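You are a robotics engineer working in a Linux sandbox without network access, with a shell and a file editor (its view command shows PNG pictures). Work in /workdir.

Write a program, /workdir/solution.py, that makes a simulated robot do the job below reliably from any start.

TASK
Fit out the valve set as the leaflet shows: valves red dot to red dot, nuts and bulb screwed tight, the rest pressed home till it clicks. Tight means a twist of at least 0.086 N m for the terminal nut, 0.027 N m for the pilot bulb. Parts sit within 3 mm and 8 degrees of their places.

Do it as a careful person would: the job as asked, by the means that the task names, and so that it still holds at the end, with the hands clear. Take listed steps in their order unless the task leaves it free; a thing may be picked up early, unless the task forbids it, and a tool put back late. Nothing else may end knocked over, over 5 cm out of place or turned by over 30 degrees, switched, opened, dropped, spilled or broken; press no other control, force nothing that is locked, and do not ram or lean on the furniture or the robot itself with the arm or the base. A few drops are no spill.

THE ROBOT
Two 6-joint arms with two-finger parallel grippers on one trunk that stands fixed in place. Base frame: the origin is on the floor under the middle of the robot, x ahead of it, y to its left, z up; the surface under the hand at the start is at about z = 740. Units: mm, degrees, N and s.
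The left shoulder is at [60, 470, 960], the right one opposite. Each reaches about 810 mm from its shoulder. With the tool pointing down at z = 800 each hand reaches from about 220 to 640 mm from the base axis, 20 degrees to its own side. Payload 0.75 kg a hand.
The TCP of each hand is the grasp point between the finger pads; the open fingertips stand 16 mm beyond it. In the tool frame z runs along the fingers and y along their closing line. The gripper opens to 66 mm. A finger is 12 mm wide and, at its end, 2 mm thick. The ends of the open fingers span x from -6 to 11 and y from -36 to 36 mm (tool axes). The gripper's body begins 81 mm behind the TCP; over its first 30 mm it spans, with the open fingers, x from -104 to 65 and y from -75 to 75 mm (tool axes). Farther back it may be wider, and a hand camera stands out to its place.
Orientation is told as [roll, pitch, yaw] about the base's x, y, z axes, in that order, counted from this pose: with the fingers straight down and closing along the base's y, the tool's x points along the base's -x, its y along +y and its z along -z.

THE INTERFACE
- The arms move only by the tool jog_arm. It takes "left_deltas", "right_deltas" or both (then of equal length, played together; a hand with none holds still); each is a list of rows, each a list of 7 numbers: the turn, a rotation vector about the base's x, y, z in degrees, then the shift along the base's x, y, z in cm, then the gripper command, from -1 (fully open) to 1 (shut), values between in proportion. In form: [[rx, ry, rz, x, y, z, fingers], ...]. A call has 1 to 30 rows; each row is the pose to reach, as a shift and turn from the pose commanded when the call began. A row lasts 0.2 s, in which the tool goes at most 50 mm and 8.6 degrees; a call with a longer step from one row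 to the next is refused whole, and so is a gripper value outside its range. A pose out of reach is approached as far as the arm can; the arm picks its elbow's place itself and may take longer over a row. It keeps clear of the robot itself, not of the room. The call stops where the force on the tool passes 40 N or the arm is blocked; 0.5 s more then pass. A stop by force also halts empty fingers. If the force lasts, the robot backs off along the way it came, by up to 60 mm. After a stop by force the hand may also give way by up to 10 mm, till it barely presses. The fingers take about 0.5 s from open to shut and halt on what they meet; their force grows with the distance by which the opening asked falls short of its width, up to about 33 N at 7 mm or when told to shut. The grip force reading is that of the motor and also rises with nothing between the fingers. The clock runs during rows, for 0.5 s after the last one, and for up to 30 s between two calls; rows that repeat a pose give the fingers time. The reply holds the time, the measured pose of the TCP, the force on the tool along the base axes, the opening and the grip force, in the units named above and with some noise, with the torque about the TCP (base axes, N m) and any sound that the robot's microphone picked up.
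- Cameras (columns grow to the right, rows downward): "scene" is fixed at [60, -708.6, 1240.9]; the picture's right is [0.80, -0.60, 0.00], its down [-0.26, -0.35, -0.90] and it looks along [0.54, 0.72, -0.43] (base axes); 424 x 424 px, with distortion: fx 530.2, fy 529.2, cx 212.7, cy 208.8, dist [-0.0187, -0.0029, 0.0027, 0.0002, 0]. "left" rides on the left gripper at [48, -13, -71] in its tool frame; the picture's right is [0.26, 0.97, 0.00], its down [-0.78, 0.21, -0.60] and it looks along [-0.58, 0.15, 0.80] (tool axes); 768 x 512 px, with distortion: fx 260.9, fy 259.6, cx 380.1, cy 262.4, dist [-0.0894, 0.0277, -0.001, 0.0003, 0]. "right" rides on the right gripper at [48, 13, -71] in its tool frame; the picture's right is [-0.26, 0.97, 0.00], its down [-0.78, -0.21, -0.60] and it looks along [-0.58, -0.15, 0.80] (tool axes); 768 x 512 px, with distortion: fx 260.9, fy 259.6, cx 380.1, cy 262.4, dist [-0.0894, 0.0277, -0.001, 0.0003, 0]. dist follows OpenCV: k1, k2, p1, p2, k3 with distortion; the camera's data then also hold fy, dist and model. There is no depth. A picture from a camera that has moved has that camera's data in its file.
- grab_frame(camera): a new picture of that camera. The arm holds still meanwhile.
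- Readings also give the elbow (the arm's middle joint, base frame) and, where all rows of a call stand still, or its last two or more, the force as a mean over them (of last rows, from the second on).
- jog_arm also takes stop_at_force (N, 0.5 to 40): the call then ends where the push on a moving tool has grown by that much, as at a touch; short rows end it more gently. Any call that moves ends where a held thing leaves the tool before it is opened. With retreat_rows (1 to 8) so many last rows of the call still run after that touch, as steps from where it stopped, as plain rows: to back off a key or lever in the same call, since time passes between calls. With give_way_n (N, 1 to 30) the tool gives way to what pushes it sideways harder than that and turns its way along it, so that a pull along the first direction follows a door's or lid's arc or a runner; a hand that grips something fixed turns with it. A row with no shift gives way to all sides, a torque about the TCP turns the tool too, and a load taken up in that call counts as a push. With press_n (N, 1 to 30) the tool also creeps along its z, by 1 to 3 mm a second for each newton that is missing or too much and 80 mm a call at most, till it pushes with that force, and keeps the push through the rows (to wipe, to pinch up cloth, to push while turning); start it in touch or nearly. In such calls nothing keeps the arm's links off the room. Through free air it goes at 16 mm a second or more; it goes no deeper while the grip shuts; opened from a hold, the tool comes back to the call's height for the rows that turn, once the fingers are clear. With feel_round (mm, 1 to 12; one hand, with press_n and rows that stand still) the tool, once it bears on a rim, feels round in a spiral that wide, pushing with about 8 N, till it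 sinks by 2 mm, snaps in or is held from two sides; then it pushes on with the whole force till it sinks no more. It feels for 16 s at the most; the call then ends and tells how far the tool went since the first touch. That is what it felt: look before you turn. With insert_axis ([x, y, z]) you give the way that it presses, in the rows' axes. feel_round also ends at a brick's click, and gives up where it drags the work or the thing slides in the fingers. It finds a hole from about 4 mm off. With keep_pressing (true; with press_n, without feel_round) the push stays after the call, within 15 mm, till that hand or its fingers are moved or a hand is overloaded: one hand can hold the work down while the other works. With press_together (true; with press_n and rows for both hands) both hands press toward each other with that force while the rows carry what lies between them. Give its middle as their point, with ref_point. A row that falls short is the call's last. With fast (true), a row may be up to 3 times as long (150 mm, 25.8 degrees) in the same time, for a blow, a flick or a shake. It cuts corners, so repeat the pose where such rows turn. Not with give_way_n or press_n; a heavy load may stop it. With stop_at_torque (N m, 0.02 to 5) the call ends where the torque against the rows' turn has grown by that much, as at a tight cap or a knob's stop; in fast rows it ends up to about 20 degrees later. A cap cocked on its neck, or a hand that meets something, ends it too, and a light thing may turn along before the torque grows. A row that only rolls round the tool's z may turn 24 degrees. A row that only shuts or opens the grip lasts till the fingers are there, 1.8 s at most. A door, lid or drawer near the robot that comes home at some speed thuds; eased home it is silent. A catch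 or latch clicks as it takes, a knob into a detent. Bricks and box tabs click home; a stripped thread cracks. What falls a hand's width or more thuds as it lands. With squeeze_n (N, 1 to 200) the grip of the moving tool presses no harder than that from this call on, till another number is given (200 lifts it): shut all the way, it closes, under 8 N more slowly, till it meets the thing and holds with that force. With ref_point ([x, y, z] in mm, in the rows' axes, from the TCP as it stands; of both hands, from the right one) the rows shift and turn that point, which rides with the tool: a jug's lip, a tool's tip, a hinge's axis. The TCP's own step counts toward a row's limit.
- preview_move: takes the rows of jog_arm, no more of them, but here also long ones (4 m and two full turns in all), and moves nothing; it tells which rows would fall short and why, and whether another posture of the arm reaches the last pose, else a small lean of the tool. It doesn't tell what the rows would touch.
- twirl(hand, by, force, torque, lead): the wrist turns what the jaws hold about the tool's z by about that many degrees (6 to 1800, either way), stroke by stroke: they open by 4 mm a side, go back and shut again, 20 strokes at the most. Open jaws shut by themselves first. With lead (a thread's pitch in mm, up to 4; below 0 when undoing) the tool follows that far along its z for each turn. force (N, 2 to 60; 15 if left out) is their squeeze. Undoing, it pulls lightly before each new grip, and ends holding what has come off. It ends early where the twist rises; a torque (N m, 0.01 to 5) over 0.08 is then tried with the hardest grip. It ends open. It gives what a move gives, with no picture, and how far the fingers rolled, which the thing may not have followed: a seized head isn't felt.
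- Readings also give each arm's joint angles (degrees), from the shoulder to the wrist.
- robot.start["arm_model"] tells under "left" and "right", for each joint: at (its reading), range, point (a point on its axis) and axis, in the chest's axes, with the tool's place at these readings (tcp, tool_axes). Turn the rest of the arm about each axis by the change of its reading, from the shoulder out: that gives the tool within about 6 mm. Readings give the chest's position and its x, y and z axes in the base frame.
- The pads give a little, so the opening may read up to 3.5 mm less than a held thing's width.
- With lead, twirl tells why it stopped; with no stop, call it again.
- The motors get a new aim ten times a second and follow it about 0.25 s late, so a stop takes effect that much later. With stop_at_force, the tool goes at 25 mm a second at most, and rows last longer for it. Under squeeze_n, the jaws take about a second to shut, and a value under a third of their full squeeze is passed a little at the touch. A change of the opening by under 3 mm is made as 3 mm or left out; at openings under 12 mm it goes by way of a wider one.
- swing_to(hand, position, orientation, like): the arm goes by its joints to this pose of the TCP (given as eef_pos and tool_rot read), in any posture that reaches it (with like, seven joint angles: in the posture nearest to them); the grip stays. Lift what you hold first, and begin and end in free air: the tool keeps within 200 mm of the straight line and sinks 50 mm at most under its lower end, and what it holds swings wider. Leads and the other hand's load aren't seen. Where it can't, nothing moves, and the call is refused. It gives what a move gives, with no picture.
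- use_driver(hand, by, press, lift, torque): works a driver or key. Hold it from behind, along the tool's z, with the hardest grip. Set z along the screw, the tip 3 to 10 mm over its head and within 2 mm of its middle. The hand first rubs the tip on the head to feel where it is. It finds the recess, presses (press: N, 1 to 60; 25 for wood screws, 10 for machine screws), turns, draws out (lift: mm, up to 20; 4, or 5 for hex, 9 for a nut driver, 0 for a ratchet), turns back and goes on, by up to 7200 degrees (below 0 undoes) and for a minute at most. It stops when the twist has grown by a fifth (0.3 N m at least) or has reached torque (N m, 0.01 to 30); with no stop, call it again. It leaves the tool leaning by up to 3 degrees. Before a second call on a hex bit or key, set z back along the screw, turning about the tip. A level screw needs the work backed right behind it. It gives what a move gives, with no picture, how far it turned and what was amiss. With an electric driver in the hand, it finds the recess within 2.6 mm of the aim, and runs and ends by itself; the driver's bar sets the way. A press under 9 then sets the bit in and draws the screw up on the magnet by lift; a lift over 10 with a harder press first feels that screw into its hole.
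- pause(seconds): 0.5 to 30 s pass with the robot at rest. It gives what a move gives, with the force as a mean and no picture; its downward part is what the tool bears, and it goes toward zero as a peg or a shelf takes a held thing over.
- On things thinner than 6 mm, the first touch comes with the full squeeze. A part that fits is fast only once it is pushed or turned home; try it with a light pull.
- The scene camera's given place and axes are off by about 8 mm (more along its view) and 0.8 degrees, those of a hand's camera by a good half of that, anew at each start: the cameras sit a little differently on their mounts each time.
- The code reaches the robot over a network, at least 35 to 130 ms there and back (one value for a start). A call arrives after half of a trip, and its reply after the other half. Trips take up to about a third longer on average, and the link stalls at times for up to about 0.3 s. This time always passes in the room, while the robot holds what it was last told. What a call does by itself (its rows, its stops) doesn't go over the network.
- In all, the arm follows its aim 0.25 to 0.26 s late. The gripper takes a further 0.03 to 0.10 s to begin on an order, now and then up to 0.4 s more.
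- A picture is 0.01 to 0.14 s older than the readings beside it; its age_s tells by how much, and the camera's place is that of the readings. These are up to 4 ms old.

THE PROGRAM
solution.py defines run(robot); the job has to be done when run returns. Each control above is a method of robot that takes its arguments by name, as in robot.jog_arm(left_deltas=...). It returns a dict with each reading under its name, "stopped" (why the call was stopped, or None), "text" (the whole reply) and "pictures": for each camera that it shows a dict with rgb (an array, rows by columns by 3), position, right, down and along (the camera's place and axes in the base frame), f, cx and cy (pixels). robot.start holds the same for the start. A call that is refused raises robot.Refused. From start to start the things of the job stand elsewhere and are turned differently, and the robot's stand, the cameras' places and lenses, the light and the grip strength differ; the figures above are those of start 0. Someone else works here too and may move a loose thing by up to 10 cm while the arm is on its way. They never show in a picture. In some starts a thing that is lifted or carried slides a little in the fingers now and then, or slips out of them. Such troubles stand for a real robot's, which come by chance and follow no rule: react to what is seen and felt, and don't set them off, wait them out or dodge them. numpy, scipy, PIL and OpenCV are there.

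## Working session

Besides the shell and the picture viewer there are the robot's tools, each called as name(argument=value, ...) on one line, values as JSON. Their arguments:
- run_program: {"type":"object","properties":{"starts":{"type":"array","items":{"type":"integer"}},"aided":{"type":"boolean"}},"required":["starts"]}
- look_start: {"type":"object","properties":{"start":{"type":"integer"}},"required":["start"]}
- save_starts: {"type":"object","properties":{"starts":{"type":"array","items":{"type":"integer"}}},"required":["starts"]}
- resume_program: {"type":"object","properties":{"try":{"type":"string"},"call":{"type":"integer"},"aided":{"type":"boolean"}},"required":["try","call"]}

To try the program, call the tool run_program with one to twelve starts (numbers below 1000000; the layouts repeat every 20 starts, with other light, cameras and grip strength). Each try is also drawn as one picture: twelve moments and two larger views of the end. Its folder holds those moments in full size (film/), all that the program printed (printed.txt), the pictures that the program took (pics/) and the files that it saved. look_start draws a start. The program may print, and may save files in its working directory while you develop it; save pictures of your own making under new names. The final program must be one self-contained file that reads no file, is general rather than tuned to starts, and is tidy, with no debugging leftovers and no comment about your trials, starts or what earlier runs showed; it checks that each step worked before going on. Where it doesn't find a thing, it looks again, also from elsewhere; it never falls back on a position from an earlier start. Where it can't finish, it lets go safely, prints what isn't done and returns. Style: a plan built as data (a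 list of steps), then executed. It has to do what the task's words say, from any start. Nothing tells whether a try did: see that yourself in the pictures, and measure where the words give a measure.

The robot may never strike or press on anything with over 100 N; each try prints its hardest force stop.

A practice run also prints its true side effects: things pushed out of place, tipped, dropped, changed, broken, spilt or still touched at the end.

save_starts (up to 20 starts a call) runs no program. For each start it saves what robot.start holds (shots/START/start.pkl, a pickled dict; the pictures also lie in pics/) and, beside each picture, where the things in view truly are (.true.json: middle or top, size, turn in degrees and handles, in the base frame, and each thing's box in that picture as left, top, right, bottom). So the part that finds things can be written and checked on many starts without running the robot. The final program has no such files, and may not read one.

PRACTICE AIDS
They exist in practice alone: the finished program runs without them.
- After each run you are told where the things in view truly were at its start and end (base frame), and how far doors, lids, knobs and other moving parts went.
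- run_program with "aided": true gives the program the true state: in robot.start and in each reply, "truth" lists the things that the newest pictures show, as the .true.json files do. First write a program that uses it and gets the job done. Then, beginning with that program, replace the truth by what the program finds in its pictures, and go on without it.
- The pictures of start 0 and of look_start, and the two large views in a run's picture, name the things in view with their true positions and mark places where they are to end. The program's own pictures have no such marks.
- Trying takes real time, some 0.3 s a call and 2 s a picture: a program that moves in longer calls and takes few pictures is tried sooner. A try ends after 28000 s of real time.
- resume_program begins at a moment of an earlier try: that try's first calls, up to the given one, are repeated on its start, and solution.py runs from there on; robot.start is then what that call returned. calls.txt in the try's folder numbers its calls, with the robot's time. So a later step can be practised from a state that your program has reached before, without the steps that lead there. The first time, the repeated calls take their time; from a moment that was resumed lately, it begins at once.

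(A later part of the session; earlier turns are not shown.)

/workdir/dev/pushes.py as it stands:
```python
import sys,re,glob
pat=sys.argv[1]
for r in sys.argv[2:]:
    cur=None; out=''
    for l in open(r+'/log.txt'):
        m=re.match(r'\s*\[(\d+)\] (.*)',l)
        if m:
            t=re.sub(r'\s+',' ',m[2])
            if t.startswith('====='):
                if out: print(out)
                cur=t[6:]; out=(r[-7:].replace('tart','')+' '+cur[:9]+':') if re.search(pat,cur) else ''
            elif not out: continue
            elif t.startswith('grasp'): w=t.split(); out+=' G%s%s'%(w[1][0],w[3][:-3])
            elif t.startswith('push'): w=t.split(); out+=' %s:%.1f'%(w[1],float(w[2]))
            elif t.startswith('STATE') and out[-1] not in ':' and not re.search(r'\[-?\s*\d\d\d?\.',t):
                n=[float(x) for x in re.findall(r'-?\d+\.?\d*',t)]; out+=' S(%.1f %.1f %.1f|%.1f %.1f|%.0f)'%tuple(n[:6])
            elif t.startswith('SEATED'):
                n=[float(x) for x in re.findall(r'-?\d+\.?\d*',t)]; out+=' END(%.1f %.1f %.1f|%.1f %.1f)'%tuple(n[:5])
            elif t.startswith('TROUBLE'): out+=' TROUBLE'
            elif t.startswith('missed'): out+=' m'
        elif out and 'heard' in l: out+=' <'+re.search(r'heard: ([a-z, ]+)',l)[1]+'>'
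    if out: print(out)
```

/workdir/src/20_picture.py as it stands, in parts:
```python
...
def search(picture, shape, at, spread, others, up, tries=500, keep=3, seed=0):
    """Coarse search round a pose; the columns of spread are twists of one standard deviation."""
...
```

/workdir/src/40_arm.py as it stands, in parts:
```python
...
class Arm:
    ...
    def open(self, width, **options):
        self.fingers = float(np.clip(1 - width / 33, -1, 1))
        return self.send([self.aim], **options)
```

```bash
cd /workdir; python dev/pushes.py "resistor" runs/016* runs/017* | cut -c1-600; python dev/pushes.py "wheel" runs/016* runs/017* | cut -c1-400
```

```text
200 resistor: Gr44 10:5.7 14:4.1 18:1.4 <snap> 22:0.1 S(0.1 0.6 0.1|-0.4 -0.1|0) END(-0.1 0.2 -0.1|-0.1 -0.6)
201 resistor: Gr48 10:5.1 14:3.5 18:3.5 22:3.4 26:3.3 30:3.2 <snap> S(0.3 0.2 -0.6|-0.3 0.0|-0) END(0.2 0.1 -0.1|-0.0 1.0)
203 resistor: Gr32 10:4.9 14:4.6 18:3.7 22:3.5 26:3.0 <snap> 30:-0.6 S(-0.8 0.2 -0.6|-0.3 -0.2|1) END(-0.2 0.2 0.1|-0.1 -0.3)
217 resistor: Gr44 10:4.8 14:4.0 18:4.0 22:3.8 26:3.6 30:3.5 S(-0.6 0.4 3.2|-0.6 -0.2|0) S(-1.3 -0.2 3.9|-0.7 -0.3|0) 10:4.1 14:3.5 18:3.2 22:3.0 <snap> 26:-3.3 END(-1.2 0.3 -0.1|-0.1 -0.1)
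304 resistor: Gr24 10:5.9 14:5.1 18:3.8 22:3.7 26:3.6 30:3.5 <snap> S(0.1 -0.1 -0.0|-0.2 0.0|0) END(0.6 0.1 0.0|-0.0 -0.3)
305 resistor: Gr28 10:5.0 14:3.5 <snap> 18:0.8 S(-0.9 0.1 0.8|-0.1 0.1|0) END(-1.0 0.1 0.7|-0.0 0.2)
306 resistor: Gr40 10:5.7 14:3.6 18:3.5 22:3.0 26:2.9 30:2.6 S(-1.7 0.2 2.5|-0.6 -0.3|1) S(-1.5 0.2 3.0|-0.6 0.1|3) 10:3.4 <snap> 14:-0.9 END(-1.8 -0.2 0.2|0.1 0.6)
307 resistor: Gr48 10:5.8 14:4.6 18:4.5 22:1.9 26:1.8 30:1.8 S(-1.8 0.1 1.7|-0.8 -0.4|1) S(-2.2 -0.3 1.8|-1.0 -0.5|1) 10:2.7 14:2.3 18:1.9 22:1.4 <snap> 26:-0.3 END(-2.2 -0.2 0.0|0.1 0.4)
308 resistor: Gr44 10:5.5 14:3.6 18:3.6 22:3.5 26:1.7 30:1.6 S(-1.2 0.9 1.4|-0.3 -0.3|1) S(-1.6 0.4 1.7|-0.6 -0.4|1) 10:2.4 14:2.0 <snap> 18:-0.4 END(-1.8 -0.2 0.1|0.1 0.2)
309 resistor: Gr28 10:6.0 14:4.2 18:4.1 <snap> 22:0.4 S(-0.2 -0.1 0.4|-0.2 -0.1|1) END(-0.4 0.1 0.2|-0.0 0.4)
310 resistor: Gr32 10:5.7 14:4.5 18:2.4 <snap> 22:0.5 S(0.8 0.4 0.5|-0.8 0.1|1) END(0.4 0.2 0.2|-0.1 -0.7)
311 resistor: Gr36 10:5.2 14:4.3 18:1.9 22:-0.1 26:-0.4 30:-0.5 S(-0.7 0.5 -0.8|-0.3 -0.3|0) <snap> S(-0.2 0.1 0.8|-1.8 -0.5|1) 10:1.4 14:0.4 18:-0.7 22:-0.9 26:-1.1 30:-1.2 34:-1.2 38:-1.4 42:-1.5 TROUBLE Gr36 TROUBLE Gr36 TROUBLE S(1.9 -0.5 0.4|-1.6 0.1|-5) 10:1.0 14:-0.1 18:-0.4 22:-0.5 26:-0.7 30:-0.8 34:-1.0 38:-1.0 42:-1.1 TROUBLE Gr36 TROUBLE TROUBLE S(-0.3 -0.2 -0.2|0.9 -0.0|-0) 10:1.8 14:-0.0 18:-0.3 22:-0.5 26:-0.8 30:-1.0 34:-1.2 38:-1.3 42:-1.6 TROUBLE
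312 resistor: Gr48 10:5.0 14:4.7 18:2.5 <snap> 22:-0.2 S(0.8 -0.1 -0.2|-0.0 0.2|-0) END(0.2 0.4 -0.3|-0.1 0.0)
313 resistor: Gr36 10:5.3 14:3.4 18:3.3 22:3.2 26:3.0 30:2.8 <snap> S(0.2 0.8 -0.8|-0.6 -0.2|1) END(0.0 -0.1 0.4|0.0 -0.9)
315 resistor: Gr44 10:4.7 14:3.8 18:2.6 22:2.5 26:2.4 30:2.4 S(-2.0 0.0 2.2|-0.3 -0.3|1) S(-1.8 -0.0 2.6|-0.4 -0.3|1) 10:3.0 14:2.0 <snap> 18:-0.2 END(-1.9 -0.0 -0.2|0.0 0.4)
316 resistor: Gr32 10:5.3 14:4.2 18:4.1 22:4.0 <snap> 26:-0.1 S(-0.7 -0.2 -0.1|0.1 0.1|0) END(-0.5 0.1 -0.1|-0.0 0.9)
200 left whee: Gr48 10:2.2 14:2.1 18:1.8 22:1.7 <snap> 26:0.9 S(1.1 0.6 0.9|-0.4 -0.1|-0) END(-0.3 1.2 0.0|-0.6 -0.9)
200 right whe: Gr36 10:11.1 14:2.3 18:1.0 <snap> 22:0.1 S(0.5 0.3 0.1|-0.2 0.1|0) END(-1.1 1.4 -0.2|0.7 0.0)
201 left whee: Gl12 10:2.1 14:2.0 18:1.9 22:1.8 26:1.8 <snap> 30:0.5 S(-0.1 0.7 0.5|-0.0 -0.0|0) END(0.3 1.6 -1.0|0.2 -0.9)
201 right whe: Gr40 10:1.8 14:1.6 18:1.5 22:1.4 26:1.0 <snap> 30:0.5 S(0.3 0.3 0.5|-0.1 -0.1|-0) END(-1.2 1.5 -0.5|0.6 -0.1)
203 left whee: Gr40 10:1.9 14:1.5 18:1.4 22:1.2 26:1.0 <snap> 30:0.1 S(0.1 -0.4 0.1|-0.3 0.0|0) END(-1.6 1.5 -0.5|0.8 -0.2)
203 right whe: Gr28 10:1.8 14:1.5 18:1.3 <snap> 22:0.2 S(-0.3 -0.4 0.2|-0.2 -0.0|0) END(-1.2 0.4 -0.1|0.4 0.2)
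217 left whee: Gr48 10:1.4 14:1.2 18:1.0 22:1.0 26:0.9 <snap> 30:-0.1 S(1.0 0.6 -0.1|-0.3 0.3|-0) END(0.9 -0.0 -1.9|1.4 2.0)
217 right whe: Gr36 10:1.4 14:1.1 18:1.0 22:0.8 <snap> 26:-0.0 S(0.7 1.0 -0.0|-0.1 -0.1|0) END(-1.2 1.4 -0.5|0.7 0.1)
304 left whee: Gr40 10:1.9 14:1.7 18:1.6 22:1.6 <snap> 26:0.3 S(0.2 -0.0 0.3|-0.2 -0.1|0) END(-1.5 1.0 -0.4|0.1 -0.1)
304 right whe: Gr24 10:1.5 14:1.4 18:1.4 <snap> 22:0.3 S(-0.4 -0.1 0.3|-0.1 0.1|0) END(1.1 -0.2 0.2|-1.6 -0.8)
305 left whee: Gr40 10:11.9 14:2.0 18:0.8 <snap> 22:0.1 S(0.7 0.2 0.1|-0.3 -0.0|0) END(-1.2 0.7 -0.1|0.1 -0.3)
305 right whe: Gr28 10:2.1 14:1.8 18:1.7 22:1.5 26:1.4 <snap> 30:0.6 S(0.1 0.2 0.6|-0.1 -0.1|0) END(-0.8 0.3 0.2|0.3 0.6)
306 left whee: Gr44 10:12.8 14:12.8 18:2.8 22:0.5 26:0.4 <snap> 30:-0.7 S(0.6 -1.0 -0.7|-0.5 0.1|0) END(-1.2 1.1 -0.5|-0.3 -0.3)
306 right whe: Gr32 10:1.7 14:1.6 18:1.4 22:1.4 <snap> 26:0.4 S(-0.5 -0.0 0.4|-0.2 0.1|-0) END(-0.8 0.5 -0.1|0.1 0.2)
307 left whee: Gl4 10:1.7 14:1.4 18:1.1 <snap> 22:0.2 S(-0.2 0.5 0.2|0.0 -0.2|-0) END(0.0 0.9 -0.8|0.7 -0.7)
307 right whe: Gr36 10:11.9 14:1.6 18:1.3 22:1.2 <snap> 26:0.4 S(0.4 0.2 0.4|-0.2 0.2|-0) END(-1.4 1.5 -0.7|0.1 0.0)
308 left whee: Gl4 10:2.2 14:1.8 <snap> 18:0.9 S(0.0 0.7 0.9|0.1 0.1|-0) END(0.1 -0.6 1.6|-0.5 -0.1)
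308 right whe: Gr36 10:11.6 14:3.1 18:1.2 <snap> 22:0.4 S(0.9 0.2 0.4|-0.2 -0.1|0) END(-1.0 0.6 -0.0|0.3 -0.5)
309 left whee: Gr36 10:12.8 14:12.8 18:12.8 22:-1.0 <snap> 26:-2.2 S(1.4 -1.3 -2.2|-0.7 0.5|0) END(-1.2 0.5 -0.3|-0.3 -0.7)
309 right whe: Gr24 10:10.6 14:3.6 18:1.1 22:0.8 26:0.8 <snap> 30:0.0 S(-0.5 0.1 0.0|0.1 0.1|0) END(0.1 -0.3 0.8|-0.1 -0.2)
310 left whee: Gr40 10:1.7 14:1.6 18:1.6 22:1.5 26:1.4 30:1.4 <snap> S(0.0 0.4 0.6|-0.2 -0.1|0) END(-1.0 0.5 -0.1|-0.9 -1.0)
310 right whe: Gr28 10:1.8 14:1.6 18:1.6 <snap> 22:0.7 S(0.3 0.2 0.7|-0.2 0.1|0) END(0.1 -0.2 0.7|0.2 0.0)
312 left whee: Gl8 10:12.7 14:12.8 18:12.8 22:12.8 26:12.8 30:12.7 S(-2.3 3.2 11.7|-0.2 -0.1|0) S(-1.6 3.0 11.3|0.6 1.2|0) 10:12.8 14:12.7 18:12.7 22:12.7 26:12.7 30:12.8 34:12.8 38:12.7 42:12.8 TROUBLE Gl8 TROUBLE S(-5.8 24.7 -0.4|0.5 -2.1|92) Gl8 TROUBLE S(8.2 16.0 -2.2|4.0 1.0|92) Gl12 10:2.1 14:1.9 18:2.0 22:1.9 26:1.9 <snap> 30:0.8 S(-0.6 0.8 0.8|-0.1 -0.0|0) END(0.8 2.1 -0.9|0.5 -0.8)
312 right whe: Gr40 10:14.0 14:3.4 18:1.9 22:1.9 26:1.8 <snap> 30:1.1 S(0.5 0.2 1.1|-0.0 0.4|-0) END(-1.0 0.4 0.1|-0.1 -1.0)
313 left whee: Gr44 10:1.4 14:1.1 18:0.8 <snap> 22:0.5 S(0.1 0.5 0.5|-0.2 -0.3|-0) END(-1.5 1.9 -0.6|0.6 -0.2)
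313 right whe: Gr28 10:12.2 14:12.2 18:12.1 22:12.0 26:11.7 30:11.6 S(-1.9 -0.6 11.5|-0.1 -0.4|0) S(-2.1 -1.3 12.1|-0.0 -0.2|0) 10:11.7 14:-1.1 18:-4.8 TROUBLE Gl8 10:0.9 14:0.2 18:0.1 22:-0.0 26:-0.2 <snap> 30:-1.3 S(1.0 0.7 -1.3|0.2 -0.4|-0) END(0.6 0.7 -0.7|0.7 -0.6)
315 left whee: Gr48 10:10.6 14:2.6 <snap> 18:0.3 S(0.8 -0.7 0.3|-0.4 0.1|0) END(-0.8 1.6 -0.2|0.2 -0.5)
315 right whe: Gr36 10:1.9 14:1.7 18:1.6 <snap> 22:0.7 S(-0.2 0.2 0.7|-0.1 0.1|0) END(1.2 0.0 -1.8|0.3 1.9)
316 left whee: Gr40 10:1.5 14:1.3 18:1.3 22:1.2 <snap> 26:0.1 S(-0.2 0.5 0.1|-0.2 0.1|-0) END(-1.5 0.6 -0.4|-0.6 -0.4)
316 right whe: Gr28 10:6.8 14:2.0 18:2.0 22:2.0 26:1.9 <snap> 30:0.6 S(0.4 0.2 0.6|-0.3 0.2|-0) END(-1.3 0.3 -0.2|0.4 0.5)
```

```bash
cd /workdir; python dev/pushes.py "knob|cond|coil" runs/016* runs/017* | cut -c1-200 | awk '{print}' | grep -E "26:|TROUBLE| m m"; echo; python dev/pushes.py "knob|cond|coil" runs/016* runs/017* | grep -c .;  python dev/pushes.py "knob|cond|coil" runs/017_start30[45] | cut -c1-200
```

```text
200 left knob: Gr24 10:1.0 14:0.9 18:0.9 22:0.8 26:0.7 30:0.6 <snap> S(0.8 0.7 -0.0|-0.3 -0.2|0) END(-0.1 0.2 -0.2|0.4 0.0)
200 right kno: Gr16 m 10:1.0 14:1.0 18:0.9 22:0.9 26:0.7 <snap> 30:-0.1 S(0.5 0.7 -0.1|-0.2 -0.1|-0) END(-0.1 0.1 -0.1|0.5 -0.1)
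200 condenser: Gr28 10:1.6 14:1.5 18:1.5 22:1.4 <snap> 26:0.2 S(0.6 0.2 0.2|-0.3 -0.1|0) END(0.2 0.1 0.4|0.4 -0.7)
200 yellow co: Gl52 10:1.4 14:1.3 18:1.2 22:1.5 26:1.3 <snap> 30:0.1 S(0.6 0.6 0.1|-0.1 -0.1|0) END(0.2 -0.2 0.3|-0.2 0.3)
200 second va: Gl52 m 10:8.7 14:6.8 18:6.2 22:5.7 26:5.4 <snap> 30:1.6 S(-1.9 -0.4 1.6|0.2 0.3|0) END(0.4 2.4 0.7|0.5 -1.2)
201 left knob: Gr28 10:0.7 14:0.6 18:0.5 22:0.4 <snap> 26:-0.5 S(-0.4 0.5 -0.5|-0.1 -0.1|0) END(-0.2 0.2 -0.2|0.2 0.1)
201 right kno: Gr20 m 10:0.8 14:0.5 18:0.5 22:0.4 <snap> 26:-0.7 S(0.2 0.4 -0.7|-0.2 -0.0|0) END(-0.2 0.1 -0.4|0.5 -0.1)
201 condenser: Gr28 10:1.3 14:1.2 18:1.1 22:0.9 <snap> 26:-0.1 S(-0.2 0.5 -0.1|-0.2 -0.1|0) END(-0.2 0.3 -0.0|0.3 -0.3)
201 green coi: Gl36 10:1.7 14:1.6 18:1.6 22:1.5 26:1.6 <snap> 30:0.9 S(-0.2 -0.1 0.9|0.1 0.1|0) END(0.2 -0.6 0.9|0.1 0.2)
201 yellow co: Gl56 m 10:1.9 14:1.8 18:1.7 22:1.8 26:1.8 30:1.7 <snap> S(-0.1 0.5 0.7|-0.1 -0.0|-0) END(0.2 -0.7 0.6|-0.1 0.2)
201 red coil: Gl28 10:1.4 14:1.5 18:1.5 22:1.4 <snap> 26:0.5 S(-0.1 -0.2 0.5|0.1 0.1|0) END(0.0 -0.6 1.0|-0.0 0.2)
201 second va: Gl52 10:7.9 14:6.6 18:5.7 22:5.0 26:4.8 <snap> 30:0.1 S(-5.0 1.4 0.1|0.5 0.3|0) END(0.5 2.3 1.3|0.6 -3.1)
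203 left knob: Gr16 10:0.8 14:0.5 18:0.3 22:0.3 <snap> 26:-0.8 S(-0.8 0.3 -0.8|0.0 -0.1|0) END(0.0 -0.0 0.3|0.3 0.2)
203 right kno: Gr8 10:1.3 14:1.2 18:1.0 22:0.8 26:0.5 <snap> 30:-0.2 S(-0.1 -0.2 -0.2|-0.2 -0.0|0) END(-0.1 0.0 0.1|0.5 0.2)
203 green coi: Gl20 10:1.5 14:1.4 18:1.4 22:1.4 26:1.4 <snap> 30:0.3 S(-0.9 -0.0 0.3|0.1 0.3|0) END(-0.1 -0.9 3.3|0.2 0.7)
203 yellow co: Gl32 10:1.6 14:1.4 18:1.4 22:1.3 26:1.2 30:1.4 <snap> S(-0.5 -0.6 0.4|0.1 0.2|0) END(-0.4 -0.9 3.7|0.8 0.6)
203 second va: Gl32 10:7.8 14:7.0 18:5.8 22:5.4 <snap> 26:1.0 S(-2.0 0.2 1.0|0.1 0.5|0) END(-0.4 -0.5 -1.7|-1.7 -0.1)
217 left knob: Gr24 10:1.1 14:0.9 18:0.8 22:0.7 26:0.7 <snap> 30:-0.3 S(0.5 1.0 -0.3|0.1 0.0|-0) END(-0.3 0.4 -0.4|0.4 0.0)
217 green coi: Gl-32 10:1.3 14:0.8 18:0.8 22:0.6 26:0.5 30:-0.1 <snap> S(-0.2 1.1 -1.2|0.2 -0.3|0) END(-0.4 -0.1 2.2|0.1 0.3)
217 yellow co: Gl52 m 10:2.2 14:1.7 18:1.7 22:1.5 26:1.3 <snap> 30:0.1 S(-0.7 0.1 0.1|0.5 -0.2|-0) END(-0.6 -0.6 2.5|2.0 0.8)
217 second va: Gl44 10:8.3 14:6.0 18:5.0 22:4.0 26:3.5 <snap> 30:-0.1 S(-1.7 -0.7 -0.1|0.7 0.2|-0) END(-0.0 2.0 1.1|2.3 -0.8)
304 condenser: Gr8 10:0.9 14:0.8 18:0.7 22:0.7 26:0.6 30:0.5 <snap> S(-0.1 0.2 -0.4|0.0 -0.0|0) END(-0.1 0.2 0.2|0.3 -0.3)
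304 yellow co: Gl28 10:1.3 14:1.3 18:1.2 22:1.2 <snap> 26:0.0 S(-0.9 0.6 0.0|0.5 -0.1|-0) END(0.6 -0.2 0.9|0.3 -0.5)
304 red coil: Gl8 10:1.8 14:1.5 18:1.4 22:1.4 26:1.3 <snap> 30:0.1 S(-0.4 0.9 0.1|0.2 -0.2|-0) END(-0.1 -0.1 1.3|0.4 0.8)
304 second va: Gl32 10:7.5 14:6.5 18:5.8 22:5.1 26:3.6 30:2.8 S(-7.0 -0.5 -6.1|1.0 0.8|0) S(0.7 3.2 1.1|-5.3 -2.4|0) 10:2.7 14:1.6 18:1.5 22:1.5 26:1.3 30:1.3 34:1.2 38:1.2 42:1.1 TROUBLE S(0.4 3.7 0.
305 left knob: Gr16 10:0.7 14:0.7 18:0.5 22:0.5 26:0.3 <snap> 30:-0.6 S(-0.0 0.4 -0.6|-0.1 -0.1|0) END(-0.0 -0.2 0.3|0.1 0.3)
305 right kno: Gr8 10:1.3 14:1.2 18:1.1 22:1.0 <snap> 26:0.5 S(-0.5 -0.2 0.5|-0.1 -0.1|0) END(-0.1 -0.1 0.1|0.2 -0.1)
305 condenser: Gr16 10:0.7 14:0.6 18:0.5 22:0.4 26:0.3 <snap> 30:0.4 S(-0.1 0.6 0.4|-0.1 -0.0|0) END(0.1 0.1 0.2|0.3 -0.6)
305 yellow co: Gl28 10:1.6 14:1.5 18:1.4 22:1.4 26:1.3 30:1.2 <snap> S(0.3 -0.2 0.2|0.1 -0.1|-0) END(0.5 -0.9 1.0|-0.2 -0.3)
305 red coil: Gl8 10:1.8 14:1.6 18:1.5 22:1.5 <snap> 26:0.5 S(0.3 -0.4 0.5|0.0 0.1|-0) END(0.4 -0.1 1.0|0.2 0.2)
305 second va: Gl32 10:7.3 14:6.3 18:5.8 22:4.9 26:4.6 30:2.9 S(-6.5 2.7 1.8|0.6 0.3|0) S(0.7 3.1 3.1|-5.4 0.2|0) 10:5.7 14:3.6 18:3.4 22:3.4 26:3.2 30:3.0 34:2.9 38:2.7 42:2.6 TROUBLE TROUBLE TROUBLE
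306 condenser: Gr24 10:1.8 14:1.4 18:1.3 22:1.2 <snap> 26:0.3 S(-0.6 0.1 0.3|-0.1 0.1|0) END(0.0 0.3 0.0|0.3 -0.4)
306 green coi: Gl28 10:2.1 14:2.0 18:1.9 22:1.9 26:1.9 <snap> 30:0.7 S(0.1 -0.4 0.7|0.1 0.0|0) END(-0.8 0.4 -1.2|-0.5 1.0)
306 red coil: Gl20 10:1.5 14:1.3 18:1.3 22:1.2 26:1.2 <snap> 30:0.3 S(0.0 -0.3 0.3|0.1 0.1|0) END(0.1 -1.6 4.6|0.6 0.7)
306 second va: Gl48 10:8.5 14:7.3 18:6.2 22:5.7 26:5.0 30:4.2 <snap> S(-0.7 -0.6 1.4|0.1 0.3|0) END(-0.5 2.0 -0.7|-1.3 0.6)
307 red coil: Gl20 m m 10:1.8 14:1.6 <snap> 18:0.6 S(0.3 -0.1 0.6|0.3 0.0|-0) END(-0.6 -0.1 0.5|0.1 0.9)
308 right kno: Gr16 10:1.2 14:1.0 18:0.9 22:0.9 26:0.8 30:0.7 <snap> S(0.6 0.6 -0.3|-0.2 0.1|-0) END(0.0 -0.3 0.4|0.2 0.1)
308 condenser: Gr24 10:1.4 14:1.2 18:1.1 22:1.1 <snap> 26:0.1 S(-0.1 0.7 0.1|-0.0 -0.1|-0) END(-0.0 0.1 0.5|0.5 -0.5)
308 green coi: Gl28 10:1.8 14:1.7 18:1.6 22:1.6 26:1.4 <snap> 30:0.5 S(-0.1 0.3 0.5|0.2 -0.0|-0) END(0.1 -1.5 4.3|0.4 0.4)
309 left knob: Gr12 m m 10:1.3 14:1.0 <snap> 18:0.0 S(0.2 0.2 0.0|-0.0 -0.0|0) END(0.1 0.0 0.3|0.7 -0.1)
309 condenser: Gr12 10:0.9 14:0.7 18:0.6 22:0.5 26:0.4 <snap> 30:-0.3 S(-0.1 0.5 -0.3|0.1 -0.1|-0) END(-0.2 0.2 -0.1|0.3 0.0)
309 green coi: Gl16 10:1.6 14:1.5 18:1.4 22:1.4 26:1.4 30:1.2 <snap> S(-0.3 0.3 0.4|0.2 -0.1|-0) END(-0.4 -0.4 1.7|0.4 0.5)
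309 yellow co: Gl28 10:2.1 14:1.9 18:1.9 22:1.9 26:1.7 <snap> 30:0.4 S(0.9 0.5 0.4|0.0 -0.3|-0) END(-0.3 -1.4 2.6|0.2 0.8)
309 second va: Gl28 10:8.0 14:6.6 18:5.6 22:5.3 26:4.7 <snap> 30:1.1 S(-1.7 0.4 1.1|0.5 0.1|-0) END(0.3 1.6 1.1|1.1 -1.0)
310 left knob: Gr20 10:0.7 14:0.6 18:0.6 22:0.5 <snap> 26:-0.5 S(0.1 0.3 -0.5|-0.1 -0.1|-0) END(-0.0 0.0 0.1|0.3 0.0)
310 right kno: Gr12 10:0.9 14:0.8 18:0.8 22:0.7 <snap> 26:-0.2 S(0.3 0.3 -0.2|-0.1 0.0|-0) END(-0.0 -0.1 0.4|0.5 0.2)
310 condenser: Gr24 10:1.2 14:1.3 18:1.2 22:1.2 26:0.8 <snap> 30:0.0 S(0.6 0.7 0.0|-0.2 -0.3|0) END(-0.1 -0.0 0.4|0.3 -0.3)
310 second va: Gl48 m 10:7.8 14:6.7 18:5.8 22:5.3 <snap> 26:0.6 S(-3.4 2.0 0.6|0.6 0.1|0) END(0.6 1.5 0.0|-1.6 -1.1)
312 left knob: Gr28 10:0.7 14:0.7 18:0.6 22:0.7 26:0.6 <snap> 30:0.1 S(0.4 0.3 0.1|-0.0 0.2|-0) END(-0.2 0.2 -0.2|0.4 0.2)
312 right kno: Gr20 10:0.9 14:1.0 18:0.9 22:0.9 26:1.0 <snap> 30:-0.3 S(0.5 0.2 -0.3|-0.0 0.2|-0) END(-0.1 0.0 -0.2|0.6 -0.1)
312 condenser: Gr28 m 10:1.2 14:1.0 18:1.0 22:1.0 26:1.0 30:0.8 <snap> S(0.4 0.5 -0.1|-0.0 0.0|-0) END(-0.2 0.1 0.3|0.5 -0.4)
312 green coi: Gl32 m m 10:1.2 <snap> 14:0.6 S(0.0 -0.2 0.6|0.2 0.1|0) END(0.1 0.3 0.1|0.2 0.1)
312 red coil: Gl24 m 10:5.1 14:3.1 18:3.0 22:2.9 <snap> 26:1.6 S(0.3 -2.6 1.6|0.2 0.4|0) END(-0.4 -0.9 -1.6|-1.7 0.7)
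312 second va: Gl48 10:7.3 14:6.2 18:5.2 22:4.5 <snap> 26:0.6 S(-1.9 -0.7 0.6|0.2 0.5|0) END(0.5 0.4 -1.5|-1.8 -1.0)
313 left knob: Gr20 10:1.0 14:0.8 18:0.7 22:0.5 26:0.7 <snap> 30:-0.6 S(0.2 0.2 -0.6|-0.0 -0.1|0) END(0.1 -0.1 0.4|0.6 -0.0)
313 yellow co: Gl-32 10:1.8 14:1.4 18:1.0 22:0.9 <snap> 26:-0.3 S(-0.6 -0.4 -0.3|0.5 -0.1|-0) END(-0.1 -0.0 3.0|0.1 -0.3)
313 red coil: Gl8 m m m m m m m m m m m m m m m TROUBLE Gl8 TROUBLE Gl8 10:1.8 14:1.5 18:1.0 22:0.8 <snap> 26:-0.5 S(0.7 -1.1 -0.5|0.1 -0.1|-0) END(0.3 -0.1 1.3|0.2 0.2)
313 second va: Gl44 10:7.5 14:5.5 18:4.6 22:2.4 26:1.6 30:-0.5 S(-6.5 1.6 -0.9|1.2 0.0|0) S(0.4 4.0 3.3|-5.2 -1.9|-0) 10:5.2 14:3.1 18:2.6 22:2.3 26:2.1 30:2.0 34:1.7 38:1.3 42:1.2 TROUBLE S(-4.0 2.7 
315 left knob: Gr24 10:0.8 14:0.6 18:0.5 22:0.4 26:0.4 30:0.3 <snap> S(-0.7 0.3 -0.6|-0.0 -0.1|-0) END(-0.1 0.3 -0.2|0.5 0.0)
315 right kno: Gr20 m 10:1.2 14:1.1 18:1.1 22:1.0 <snap> 26:0.1 S(0.2 -0.3 0.1|-0.2 0.1|-0) END(-0.1 0.1 -0.1|0.6 0.3)
315 condenser: Gr32 10:1.5 14:1.2 18:1.1 22:1.1 26:0.9 30:0.8 <snap> S(-0.4 0.6 -0.1|-0.1 -0.1|0) END(0.0 0.2 0.2|0.5 -0.5)
315 second va: Gl44 10:8.1 14:6.8 18:6.0 22:5.9 26:5.1 <snap> 30:1.2 S(-2.4 -1.2 1.2|0.5 0.7|0) END(0.1 2.0 1.1|1.8 -0.8)
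316 left knob: Gr16 10:1.1 14:0.8 18:0.8 22:0.7 <snap> 26:-0.2 S(-0.2 0.3 -0.2|0.1 -0.0|0) END(-0.0 -0.0 0.2|0.2 0.4)
316 right kno: Gr8 10:1.0 14:0.8 18:0.7 22:0.7 26:0.6 <snap> 30:-0.8 S(-0.1 0.3 -0.8|-0.0 0.0|0) END(-0.1 -0.1 0.1|0.1 0.4)
316 condenser: Gr12 10:0.2 14:0.0 18:-0.1 22:-0.1 26:-0.1 <snap> 30:-1.1 S(-0.2 0.5 -1.1|0.1 -0.0|0) END(-0.3 0.4 -0.3|0.5 0.1)
316 second va: Gl48 10:8.8 14:7.2 18:7.0 22:6.4 26:5.8 30:4.4 S(2.7 -2.3 3.3|-0.2 0.3|-0) S(0.1 1.4 5.4|2.3 -5.3|1) 10:5.4 14:4.1 18:4.1 22:4.0 26:3.9 30:3.8 <snap> 34:1.3 END(-0.7 0.1 0.1|3.3 1.6)

104
304 left knob: Gr12 m 10:1.1 14:0.9 <snap> 18:0.0 S(-0.2 0.3 0.0|0.0 -0.1|-0) END(-0.0 -0.1 0.2|0.5 0.1)
304 right kno: Gr4 10:1.4 14:1.1 18:0.9 <snap> 22:-0.2 S(0.0 -0.1 -0.2|-0.3 0.1|-0) END(-0.1 -0.2 0.3|0.3 0.2)
304 condenser: Gr8 10:0.9 14:0.8 18:0.7 22:0.7 26:0.6 30:0.5 <snap> S(-0.1 0.2 -0.4|0.0 -0.0|0) END(-0.1 0.2 0.2|0.3 -0.3)
304 green coi: Gl16 10:1.1 14:1.0 <snap> 18:-0.0 S(-0.1 -0.1 -0.0|0.1 -0.1|-0) END(-0.0 -0.2 0.8|0.1 0.7)
304 yellow co: Gl28 10:1.3 14:1.3 18:1.2 22:1.2 <snap> 26:0.0 S(-0.9 0.6 0.0|0.5 -0.1|-0) END(0.6 -0.2 0.9|0.3 -0.5)
304 red coil: Gl8 10:1.8 14:1.5 18:1.4 22:1.4 26:1.3 <snap> 30:0.1 S(-0.4 0.9 0.1|0.2 -0.2|-0) END(-0.1 -0.1 1.3|0.4 0.8)
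304 second va: Gl32 10:7.5 14:6.5 18:5.8 22:5.1 26:3.6 30:2.8 S(-7.0 -0.5 -6.1|1.0 0.8|0) S(0.7 3.2 1.1|-5.3 -2.4|0) 10:2.7 14:1.6 18:1.5 22:1.5 26:1.3 30:1.3 34:1.2 38:1.2 42:1.1 TROUBLE S(0.4 3.7 0.
305 left knob: Gr16 10:0.7 14:0.7 18:0.5 22:0.5 26:0.3 <snap> 30:-0.6 S(-0.0 0.4 -0.6|-0.1 -0.1|0) END(-0.0 -0.2 0.3|0.1 0.3)
305 right kno: Gr8 10:1.3 14:1.2 18:1.1 22:1.0 <snap> 26:0.5 S(-0.5 -0.2 0.5|-0.1 -0.1|0) END(-0.1 -0.1 0.1|0.2 -0.1)
305 condenser: Gr16 10:0.7 14:0.6 18:0.5 22:0.4 26:0.3 <snap> 30:0.4 S(-0.1 0.6 0.4|-0.1 -0.0|0) END(0.1 0.1 0.2|0.3 -0.6)
305 green coi: Gl16 10:1.2 <snap> 14:0.1 S(0.5 -1.6 0.1|0.1 0.4|0) END(0.3 -0.1 1.1|0.3 0.2)
305 yellow co: Gl28 10:1.6 14:1.5 18:1.4 22:1.4 26:1.3 30:1.2 <snap> S(0.3 -0.2 0.2|0.1 -0.1|-0) END(0.5 -0.9 1.0|-0.2 -0.3)
305 red coil: Gl8 10:1.8 14:1.6 18:1.5 22:1.5 <snap> 26:0.5 S(0.3 -0.4 0.5|0.0 0.1|-0) END(0.4 -0.1 1.0|0.2 0.2)
305 second va: Gl32 10:7.3 14:6.3 18:5.8 22:4.9 26:4.6 30:2.9 S(-6.5 2.7 1.8|0.6 0.3|0) S(0.7 3.1 3.1|-5.4 0.2|0) 10:5.7 14:3.6 18:3.4 22:3.4 26:3.2 30:3.0 34:2.9 38:2.7 42:2.6 TROUBLE TROUBLE TROUBLE
```

```bash
cd /workdir; cat > dev/finds.py <<'E'
import sys,re,glob
for r in sys.argv[1:]:
    best=None; pend=None; ms=[]
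    for l in open(r+'/log.txt'):
        m=re.match(r'\s*\[(\d+)\] (.*)',l)
        if not m: continue
        t=re.sub(r'\s+',' ',m[2])
        if t.startswith('match'): ms.append(t)
        elif t.startswith('best'):
            best=t; mm=[x for x in ms if t[5:] and t[5:]+' ' in x]; ms=[]
            if not t[5:]: print('   ',m[1],'nothing')
        elif t.startswith('FOUND'):
            print(r[-3:],m[1],t[6:],'|',best[5:],re.search(r'score \S+',mm[0])[0]); pend=4
        elif pend and t.startswith('part'): print('        ',m[1],t[:60]); pend-=1
        elif t.startswith('TROUBLE'): print('   ',m[1],t); pend=0
E
python dev/finds.py runs/016* runs/017* runs/015* | cut -c1-150
```

```text
    120 TROUBLE the left knob is not where it was
    124 nothing
200 124 left knob board [ 471.37 -274.54 748.02] tilt 0.41 moved 30.56 | sup 0.71 n 41 score 15.07
200 126 copper strap board [ 507. -251.05 755.94] tilt 1.38 moved 0.44 | sup 0.68 n 33 score 15.17
         129 part copper strap sup 0.56 n 111 score 20.25 [-0.04 0.42 0.0
         131 part copper strap sup 0.54 n 115 score 19.53 [-0.15 -0.01 -0
         135 part copper strap sup 0.68 n 106 score 26.76 [-0.07 -0.1 -0.
         138 part copper strap sup 0.68 n 105 score 26.06 [-1.6 0.37 -1.4
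    857 TROUBLE the second valve does not click home
    861 nothing
    861 nothing
304 863 second valve case [550.93 23.06 793.52] tilt 4.75 moved 3.86 | sup 0.48 n 40 score 7.73
         877 part second valve sup 0.44 n 112 score 10.06 [ 0.13 -1.64 1.
         880 part blue valve sup 0.49 n 116 score 15.61 [ 1.61 -2.73 -0.5
         880 part blue valve sup 0.50 n 116 score 17.26 [ 1.75 -2.74 -1.0
         880 part blue valve sup 0.50 n 116 score 18.06 [ 0.13 -0.02 -0.4
    852 TROUBLE the second valve does not click home
    856 nothing
305 856 second valve case [425.4 87.29 819.47] tilt 85.50 moved 147.82 | sup 0.36 n 153 score 9.32
    856 TROUBLE the second valve is out of reach
    860 nothing
305 860 second valve case [411.46 67.89 805.84] tilt 82.93 moved 27.50 | sup 0.46 n 28 score 6.85
         865 part second valve sup 0.05 n 41 score -3.77 [ 0.06 0.11 0.27
         865 part second valve sup 0.23 n 10 score -1.52 [ 0.92 -14.2 6.2
         865 part second valve sup 0.19 n 52 score -2.23 [ -3.25 2.21 2.1
         865 part second valve sup 0.24 n 10 score 0.38 [-0.01 0.07 -0.03
    865 TROUBLE the second valve does not stand as it did
305 869 second valve case [566.03 31.71 794.1 ] tilt 6.14 moved 146.97 | sup 0.58 n 54 score 11.48
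         874 part second valve sup 0.41 n 126 score 8.29 [ 0.23 -3.23 -0.
         874 part second valve sup 0.41 n 129 score 10.78 [-0.78 -6.08 0.
         874 part second valve sup 0.53 n 123 score 17.18 [-0.19 -4.02 3.
         874 part second valve sup 0.53 n 123 score 18.02 [-0.01 -0.02 0.
    921 TROUBLE the second valve does not click home
305 925 second valve case [554.86 38.68 792.88] tilt 4.97 moved 1.01 | sup 0.64 n 23 score 6.88
    945 TROUBLE the second valve does not click home
305 949 second valve case [555.56 38.56 792.32] tilt 5.27 moved 0.89 | sup 0.64 n 24 score 9.24
         963 part second valve sup 0.44 n 105 score 10.98 [-0.12 -0.01 1.
         966 part blue valve sup 0.53 n 101 score 18.41 [-0.28 -0.29 -0.1
         966 part blue valve sup 0.53 n 105 score 19.09 [-0.2 -0.05 -0.09
         968 part blue valve sup 0.57 n 127 score 22.79 [ 0.3 0.22 0.23 0
    1121 TROUBLE the blue valve does not click home
307 1125 blue valve case [627. -96.56 795.67] tilt 6.15 moved 3.66 | sup 0.73 n 56 score 19.93
         1130 part blue valve sup 0.69 n 178 score 32.47 [-0.55 -0.81 0.73
         1130 part blue valve sup 0.71 n 177 score 36.65 [ 0.01 -0.03 0.25
         1132 part blue valve sup 0.68 n 190 score 35.07 [ 0.03 0.11 -0.32
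         1132 part blue valve sup 0.68 n 190 score 35.46 [-0.02 0.04 -0.08
    900 TROUBLE the third valve does not click home
    904 nothing
    904 nothing
    906 nothing
    906 nothing
308 908 third valve case [605.15 -38.22 792.96] tilt 2.42 moved 3.34 | sup 0.64 n 27 score 9.41
    927 TROUBLE the third valve does not click home
    931 nothing
308 931 third valve None [ 719.63 -165.58 739.47] tilt 6.75 moved 179.36 | sup 0.43 n 47 score 3.98
         935 part third valve sup 0.21 n 116 score -0.80 [-0.71 -1.62 0.3
         935 part third valve sup 0.21 n 146 score -2.19 [10.64 8.5 1.96 
         935 part third valve sup 0.26 n 137 score 2.65 [ 4.88 1.14 -0.19
         935 part third valve sup 0.24 n 116 score 1.45 [-0.53 -0.64 0.13
    940 TROUBLE the fingers did not close on the third valve
308 946 third valve case [605.21 -37.54 793.64] tilt 5.54 moved 184.52 | sup 0.64 n 66 score 16.88
    966 TROUBLE the third valve does not click home
308 970 third valve None [ 722.61 -157.17 739.3 ] tilt 2.00 moved 176.19 | sup 0.41 n 53 score 8.00
         974 part third valve sup 0.18 n 125 score -2.36 [-0.6 2.46 -0.29
         974 part third valve sup 0.27 n 157 score 1.06 [16.26 3.85 -0.52
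         974 part third valve sup 0.26 n 159 score 1.29 [ 4.09 -5.27 6.97
         974 part third valve sup 0.24 n 157 score 1.80 [-1.89 -0.07 0.05
    974 TROUBLE the third valve does not stand as it did
308 978 third valve None [ 768.06 -157.13 754.1 ] tilt 85.37 moved 34.75 | sup 0.44 n 80 score 9.61
    978 TROUBLE the third valve is out of reach
308 982 third valve None [ 778.94 -157.97 739.58] tilt 2.44 moved 18.17 | sup 0.46 n 57 score 9.82
    982 TROUBLE the third valve is out of reach
    67 TROUBLE the resistor does not click home
311 71 resistor board [ 478.93 -248.85 747.43] tilt 1.70 moved 231.11 | sup 0.33 n 53 score 4.75
         74 part resistor sup 0.17 n 108 score -3.07 [-0.02 -3.23 0.01 0
         74 part resistor sup 0.16 n 108 score -2.35 [-0.16 -3.27 0.12 0
         74 part resistor sup 0.12 n 103 score -5.59 [ 0.14 -4.15 4.71 1
    74 TROUBLE the resistor is not where it was
311 78 resistor board [ 546.54 -295.36 748.06] tilt 0.14 moved 81.96 | sup 0.45 n 41 score 9.37
         81 part resistor sup 0.28 n 62 score 2.13 [-3.08 0.7 -0.27 -0.0
         81 part resistor sup 0.23 n 70 score 1.19 [-3.39 2.44 -0.18 0. 
         81 part resistor sup 0.25 n 61 score 2.04 [-1.76 2.25 1.01 -1.0
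         83 part resistor sup 0.29 n 62 score 2.63 [ 2.42 -2.46 0. 0.01 
    86 TROUBLE the fingers did not close on the resistor
311 91 resistor case [562.34 -40.89 796.35] tilt 1.61 moved 260.65 | sup 0.62 n 81 score 20.48
    109 TROUBLE the resistor does not click home
311 113 resistor case [ 517.95 -165.7 792.83] tilt 0.33 moved 132.54 | sup 0.41 n 50 score 7.66
         116 part resistor sup 0.31 n 101 score 1.32 [-0.49 6.51 0.19 -0.
         116 part resistor sup 0.32 n 100 score 6.61 [-0.57 6.53 0.17 -0.
         116 part resistor sup 0.32 n 101 score 6.16 [-0.5 4.32 4.31 -1.7
         118 part resistor sup 0.23 n 111 score 0.98 [-0.35 -0.73 -0.03 0
    121 TROUBLE the fingers did not close on the resistor
311 126 resistor board [ 527.57 -257.88 747.86] tilt 1.93 moved 108.32 | sup 0.35 n 39 score 5.04
    126 TROUBLE the resistor is out of reach
311 130 resistor case [562.29 -38.64 795.71] tilt 0.94 moved 227.07 | sup 0.55 n 70 score 16.61
    148 TROUBLE the resistor does not click home
    744 TROUBLE the left wheel does not click home
    748 nothing
    748 nothing
    750 nothing
312 750 left wheel case [459.16 54.18 792.62] tilt 1.73 moved 80.79 | sup 0.60 n 23 score 7.98
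         753 part left wheel sup 0.08 n 226 score -7.89 [-1.44 -0.51 -0.0
         753 part left wheel sup 0.14 n 208 score -4.22 [10.02 4.76 0.4 -
         753 part left wheel sup 0.15 n 185 score -4.20 [ 8.76 -0.4 1.34 
    753 TROUBLE the left wheel is not where it was
312 757 left wheel case [531.37 123.82 793.69] tilt 2.12 moved 100.31 | sup 0.42 n 61 score 8.01
         760 part left wheel sup 0.10 n 210 score -6.91 [ 0.43 2.44 -0.04
         760 part left wheel sup 0.27 n 227 score 0.77 [-13.06 -17.57 0.8
         760 part left wheel sup 0.20 n 230 score -1.38 [ 5.82 4.99 3.64 
    760 TROUBLE the left wheel does not stand as it did
312 764 left wheel case [522.3 110.07 791.91] tilt 4.12 moved 5.90 | sup 0.46 n 88 score 10.49
         767 part left wheel sup 0.26 n 192 score 1.87 [-3.44 -1.68 0.28 
         767 part left wheel sup 0.30 n 198 score 6.02 [-3.61 -1.72 0.48 
         767 part left wheel sup 0.40 n 195 score 9.82 [-6.89 1.45 6.58 9
         769 part left wheel sup 0.43 n 186 score 13.83 [ 0.16 0.38 0.28 
    700 TROUBLE the right wheel does not click home
313 704 right wheel case [454.66 76.12 793.93] tilt 3.46 moved 13.15 | sup 0.36 n 58 score 0.48
         707 part right wheel sup 0.17 n 239 score -3.01 [ 2.94 0.39 -0.3
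         707 part right wheel sup 0.27 n 247 score 3.94 [ 0.28 -7.25 0.22
         707 part right wheel sup 0.57 n 201 score 16.60 [-0.73 -6.53 5.0
         709 part right wheel sup 0.44 n 226 score 14.41 [0.66 0.45 0.42 
    914 TROUBLE the red coil does not go in
313 933 red coil rack [495.69 297.94 747.81] tilt 5.60 moved 7.67 | sup 0.45 n 49 score 7.12
         936 part red coil sup 0.50 n 74 score 13.93 [ 2.24 -0.36 -0.07 -
         936 part red coil sup 0.51 n 74 score 14.58 [ 1.53 -0.26 -0.44 -
         936 part red coil sup 0.55 n 73 score 17.53 [-1.31 -0.04 -0.65 -
         938 part red coil sup 0.54 n 78 score 16.74 [-0.2 -0.59 0.19 -0.
    941 TROUBLE the red coil has left the fingers
313 946 red coil rack [509.3 299.82 747.91] tilt 1.42 moved 16.76 | sup 0.64 n 48 score 17.08
         949 part red coil sup 0.54 n 69 score 15.46 [ 0.67 0.3 0.53 0.03
         951 part red coil sup 0.53 n 81 score 16.65 [ 0.31 -1.43 0.29 0.
         955 part red coil sup 0.55 n 88 score 17.49 [ 0.8 0.37 1.31 1.74
         959 part red coil sup 0.47 n 81 score 13.22 [ 0.84 -0.58 0.08 -0
    1059 TROUBLE the second valve does not click home
313 1063 second valve case [582.53 55.9 793.69] tilt 1.49 moved 4.79 | sup 0.54 n 25 score 6.07
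         1068 part second valve sup 0.38 n 132 score 6.62 [ 2.57 -3.23 -0.
         1068 part second valve sup 0.37 n 131 score 9.01 [ 2.77 -3.14 -0.
         1068 part second valve sup 0.46 n 124 score 13.54 [ 4.77 0.4 1.63
         1068 part second valve sup 0.46 n 122 score 11.82 [-0.13 -0.11 0.
    1115 TROUBLE the second valve does not click home
313 1119 second valve case [577.58 63.8 794.11] tilt 1.83 moved 6.53 | sup 0.39 n 35 score 3.12
         1124 part second valve sup 0.36 n 125 score 8.19 [ 1.03 1.2 -0.31
         1124 part second valve sup 0.37 n 127 score 6.93 [-1.28 0.5 0.08 
         1124 part second valve sup 0.47 n 120 score 13.07 [ 5.91 -1.36 -0
         1124 part second valve sup 0.46 n 120 score 13.91 [-0.06 0.02 -0.
    1124 TROUBLE the second valve does not stand as it did
313 1128 second valve case [576.35 58.24 795.29] tilt 7.53 moved 1.90 | sup 0.60 n 66 score 17.13
         1133 part second valve sup 0.50 n 123 score 15.12 [-0.3 -1.58 0.3
         1133 part second valve sup 0.51 n 123 score 16.12 [-0.43 -1.76 0.
         1133 part second valve sup 0.53 n 126 score 17.97 [-0.55 -2. 1.9 
         1133 part second valve sup 0.51 n 124 score 16.54 [-0.17 -0.17 0.
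```

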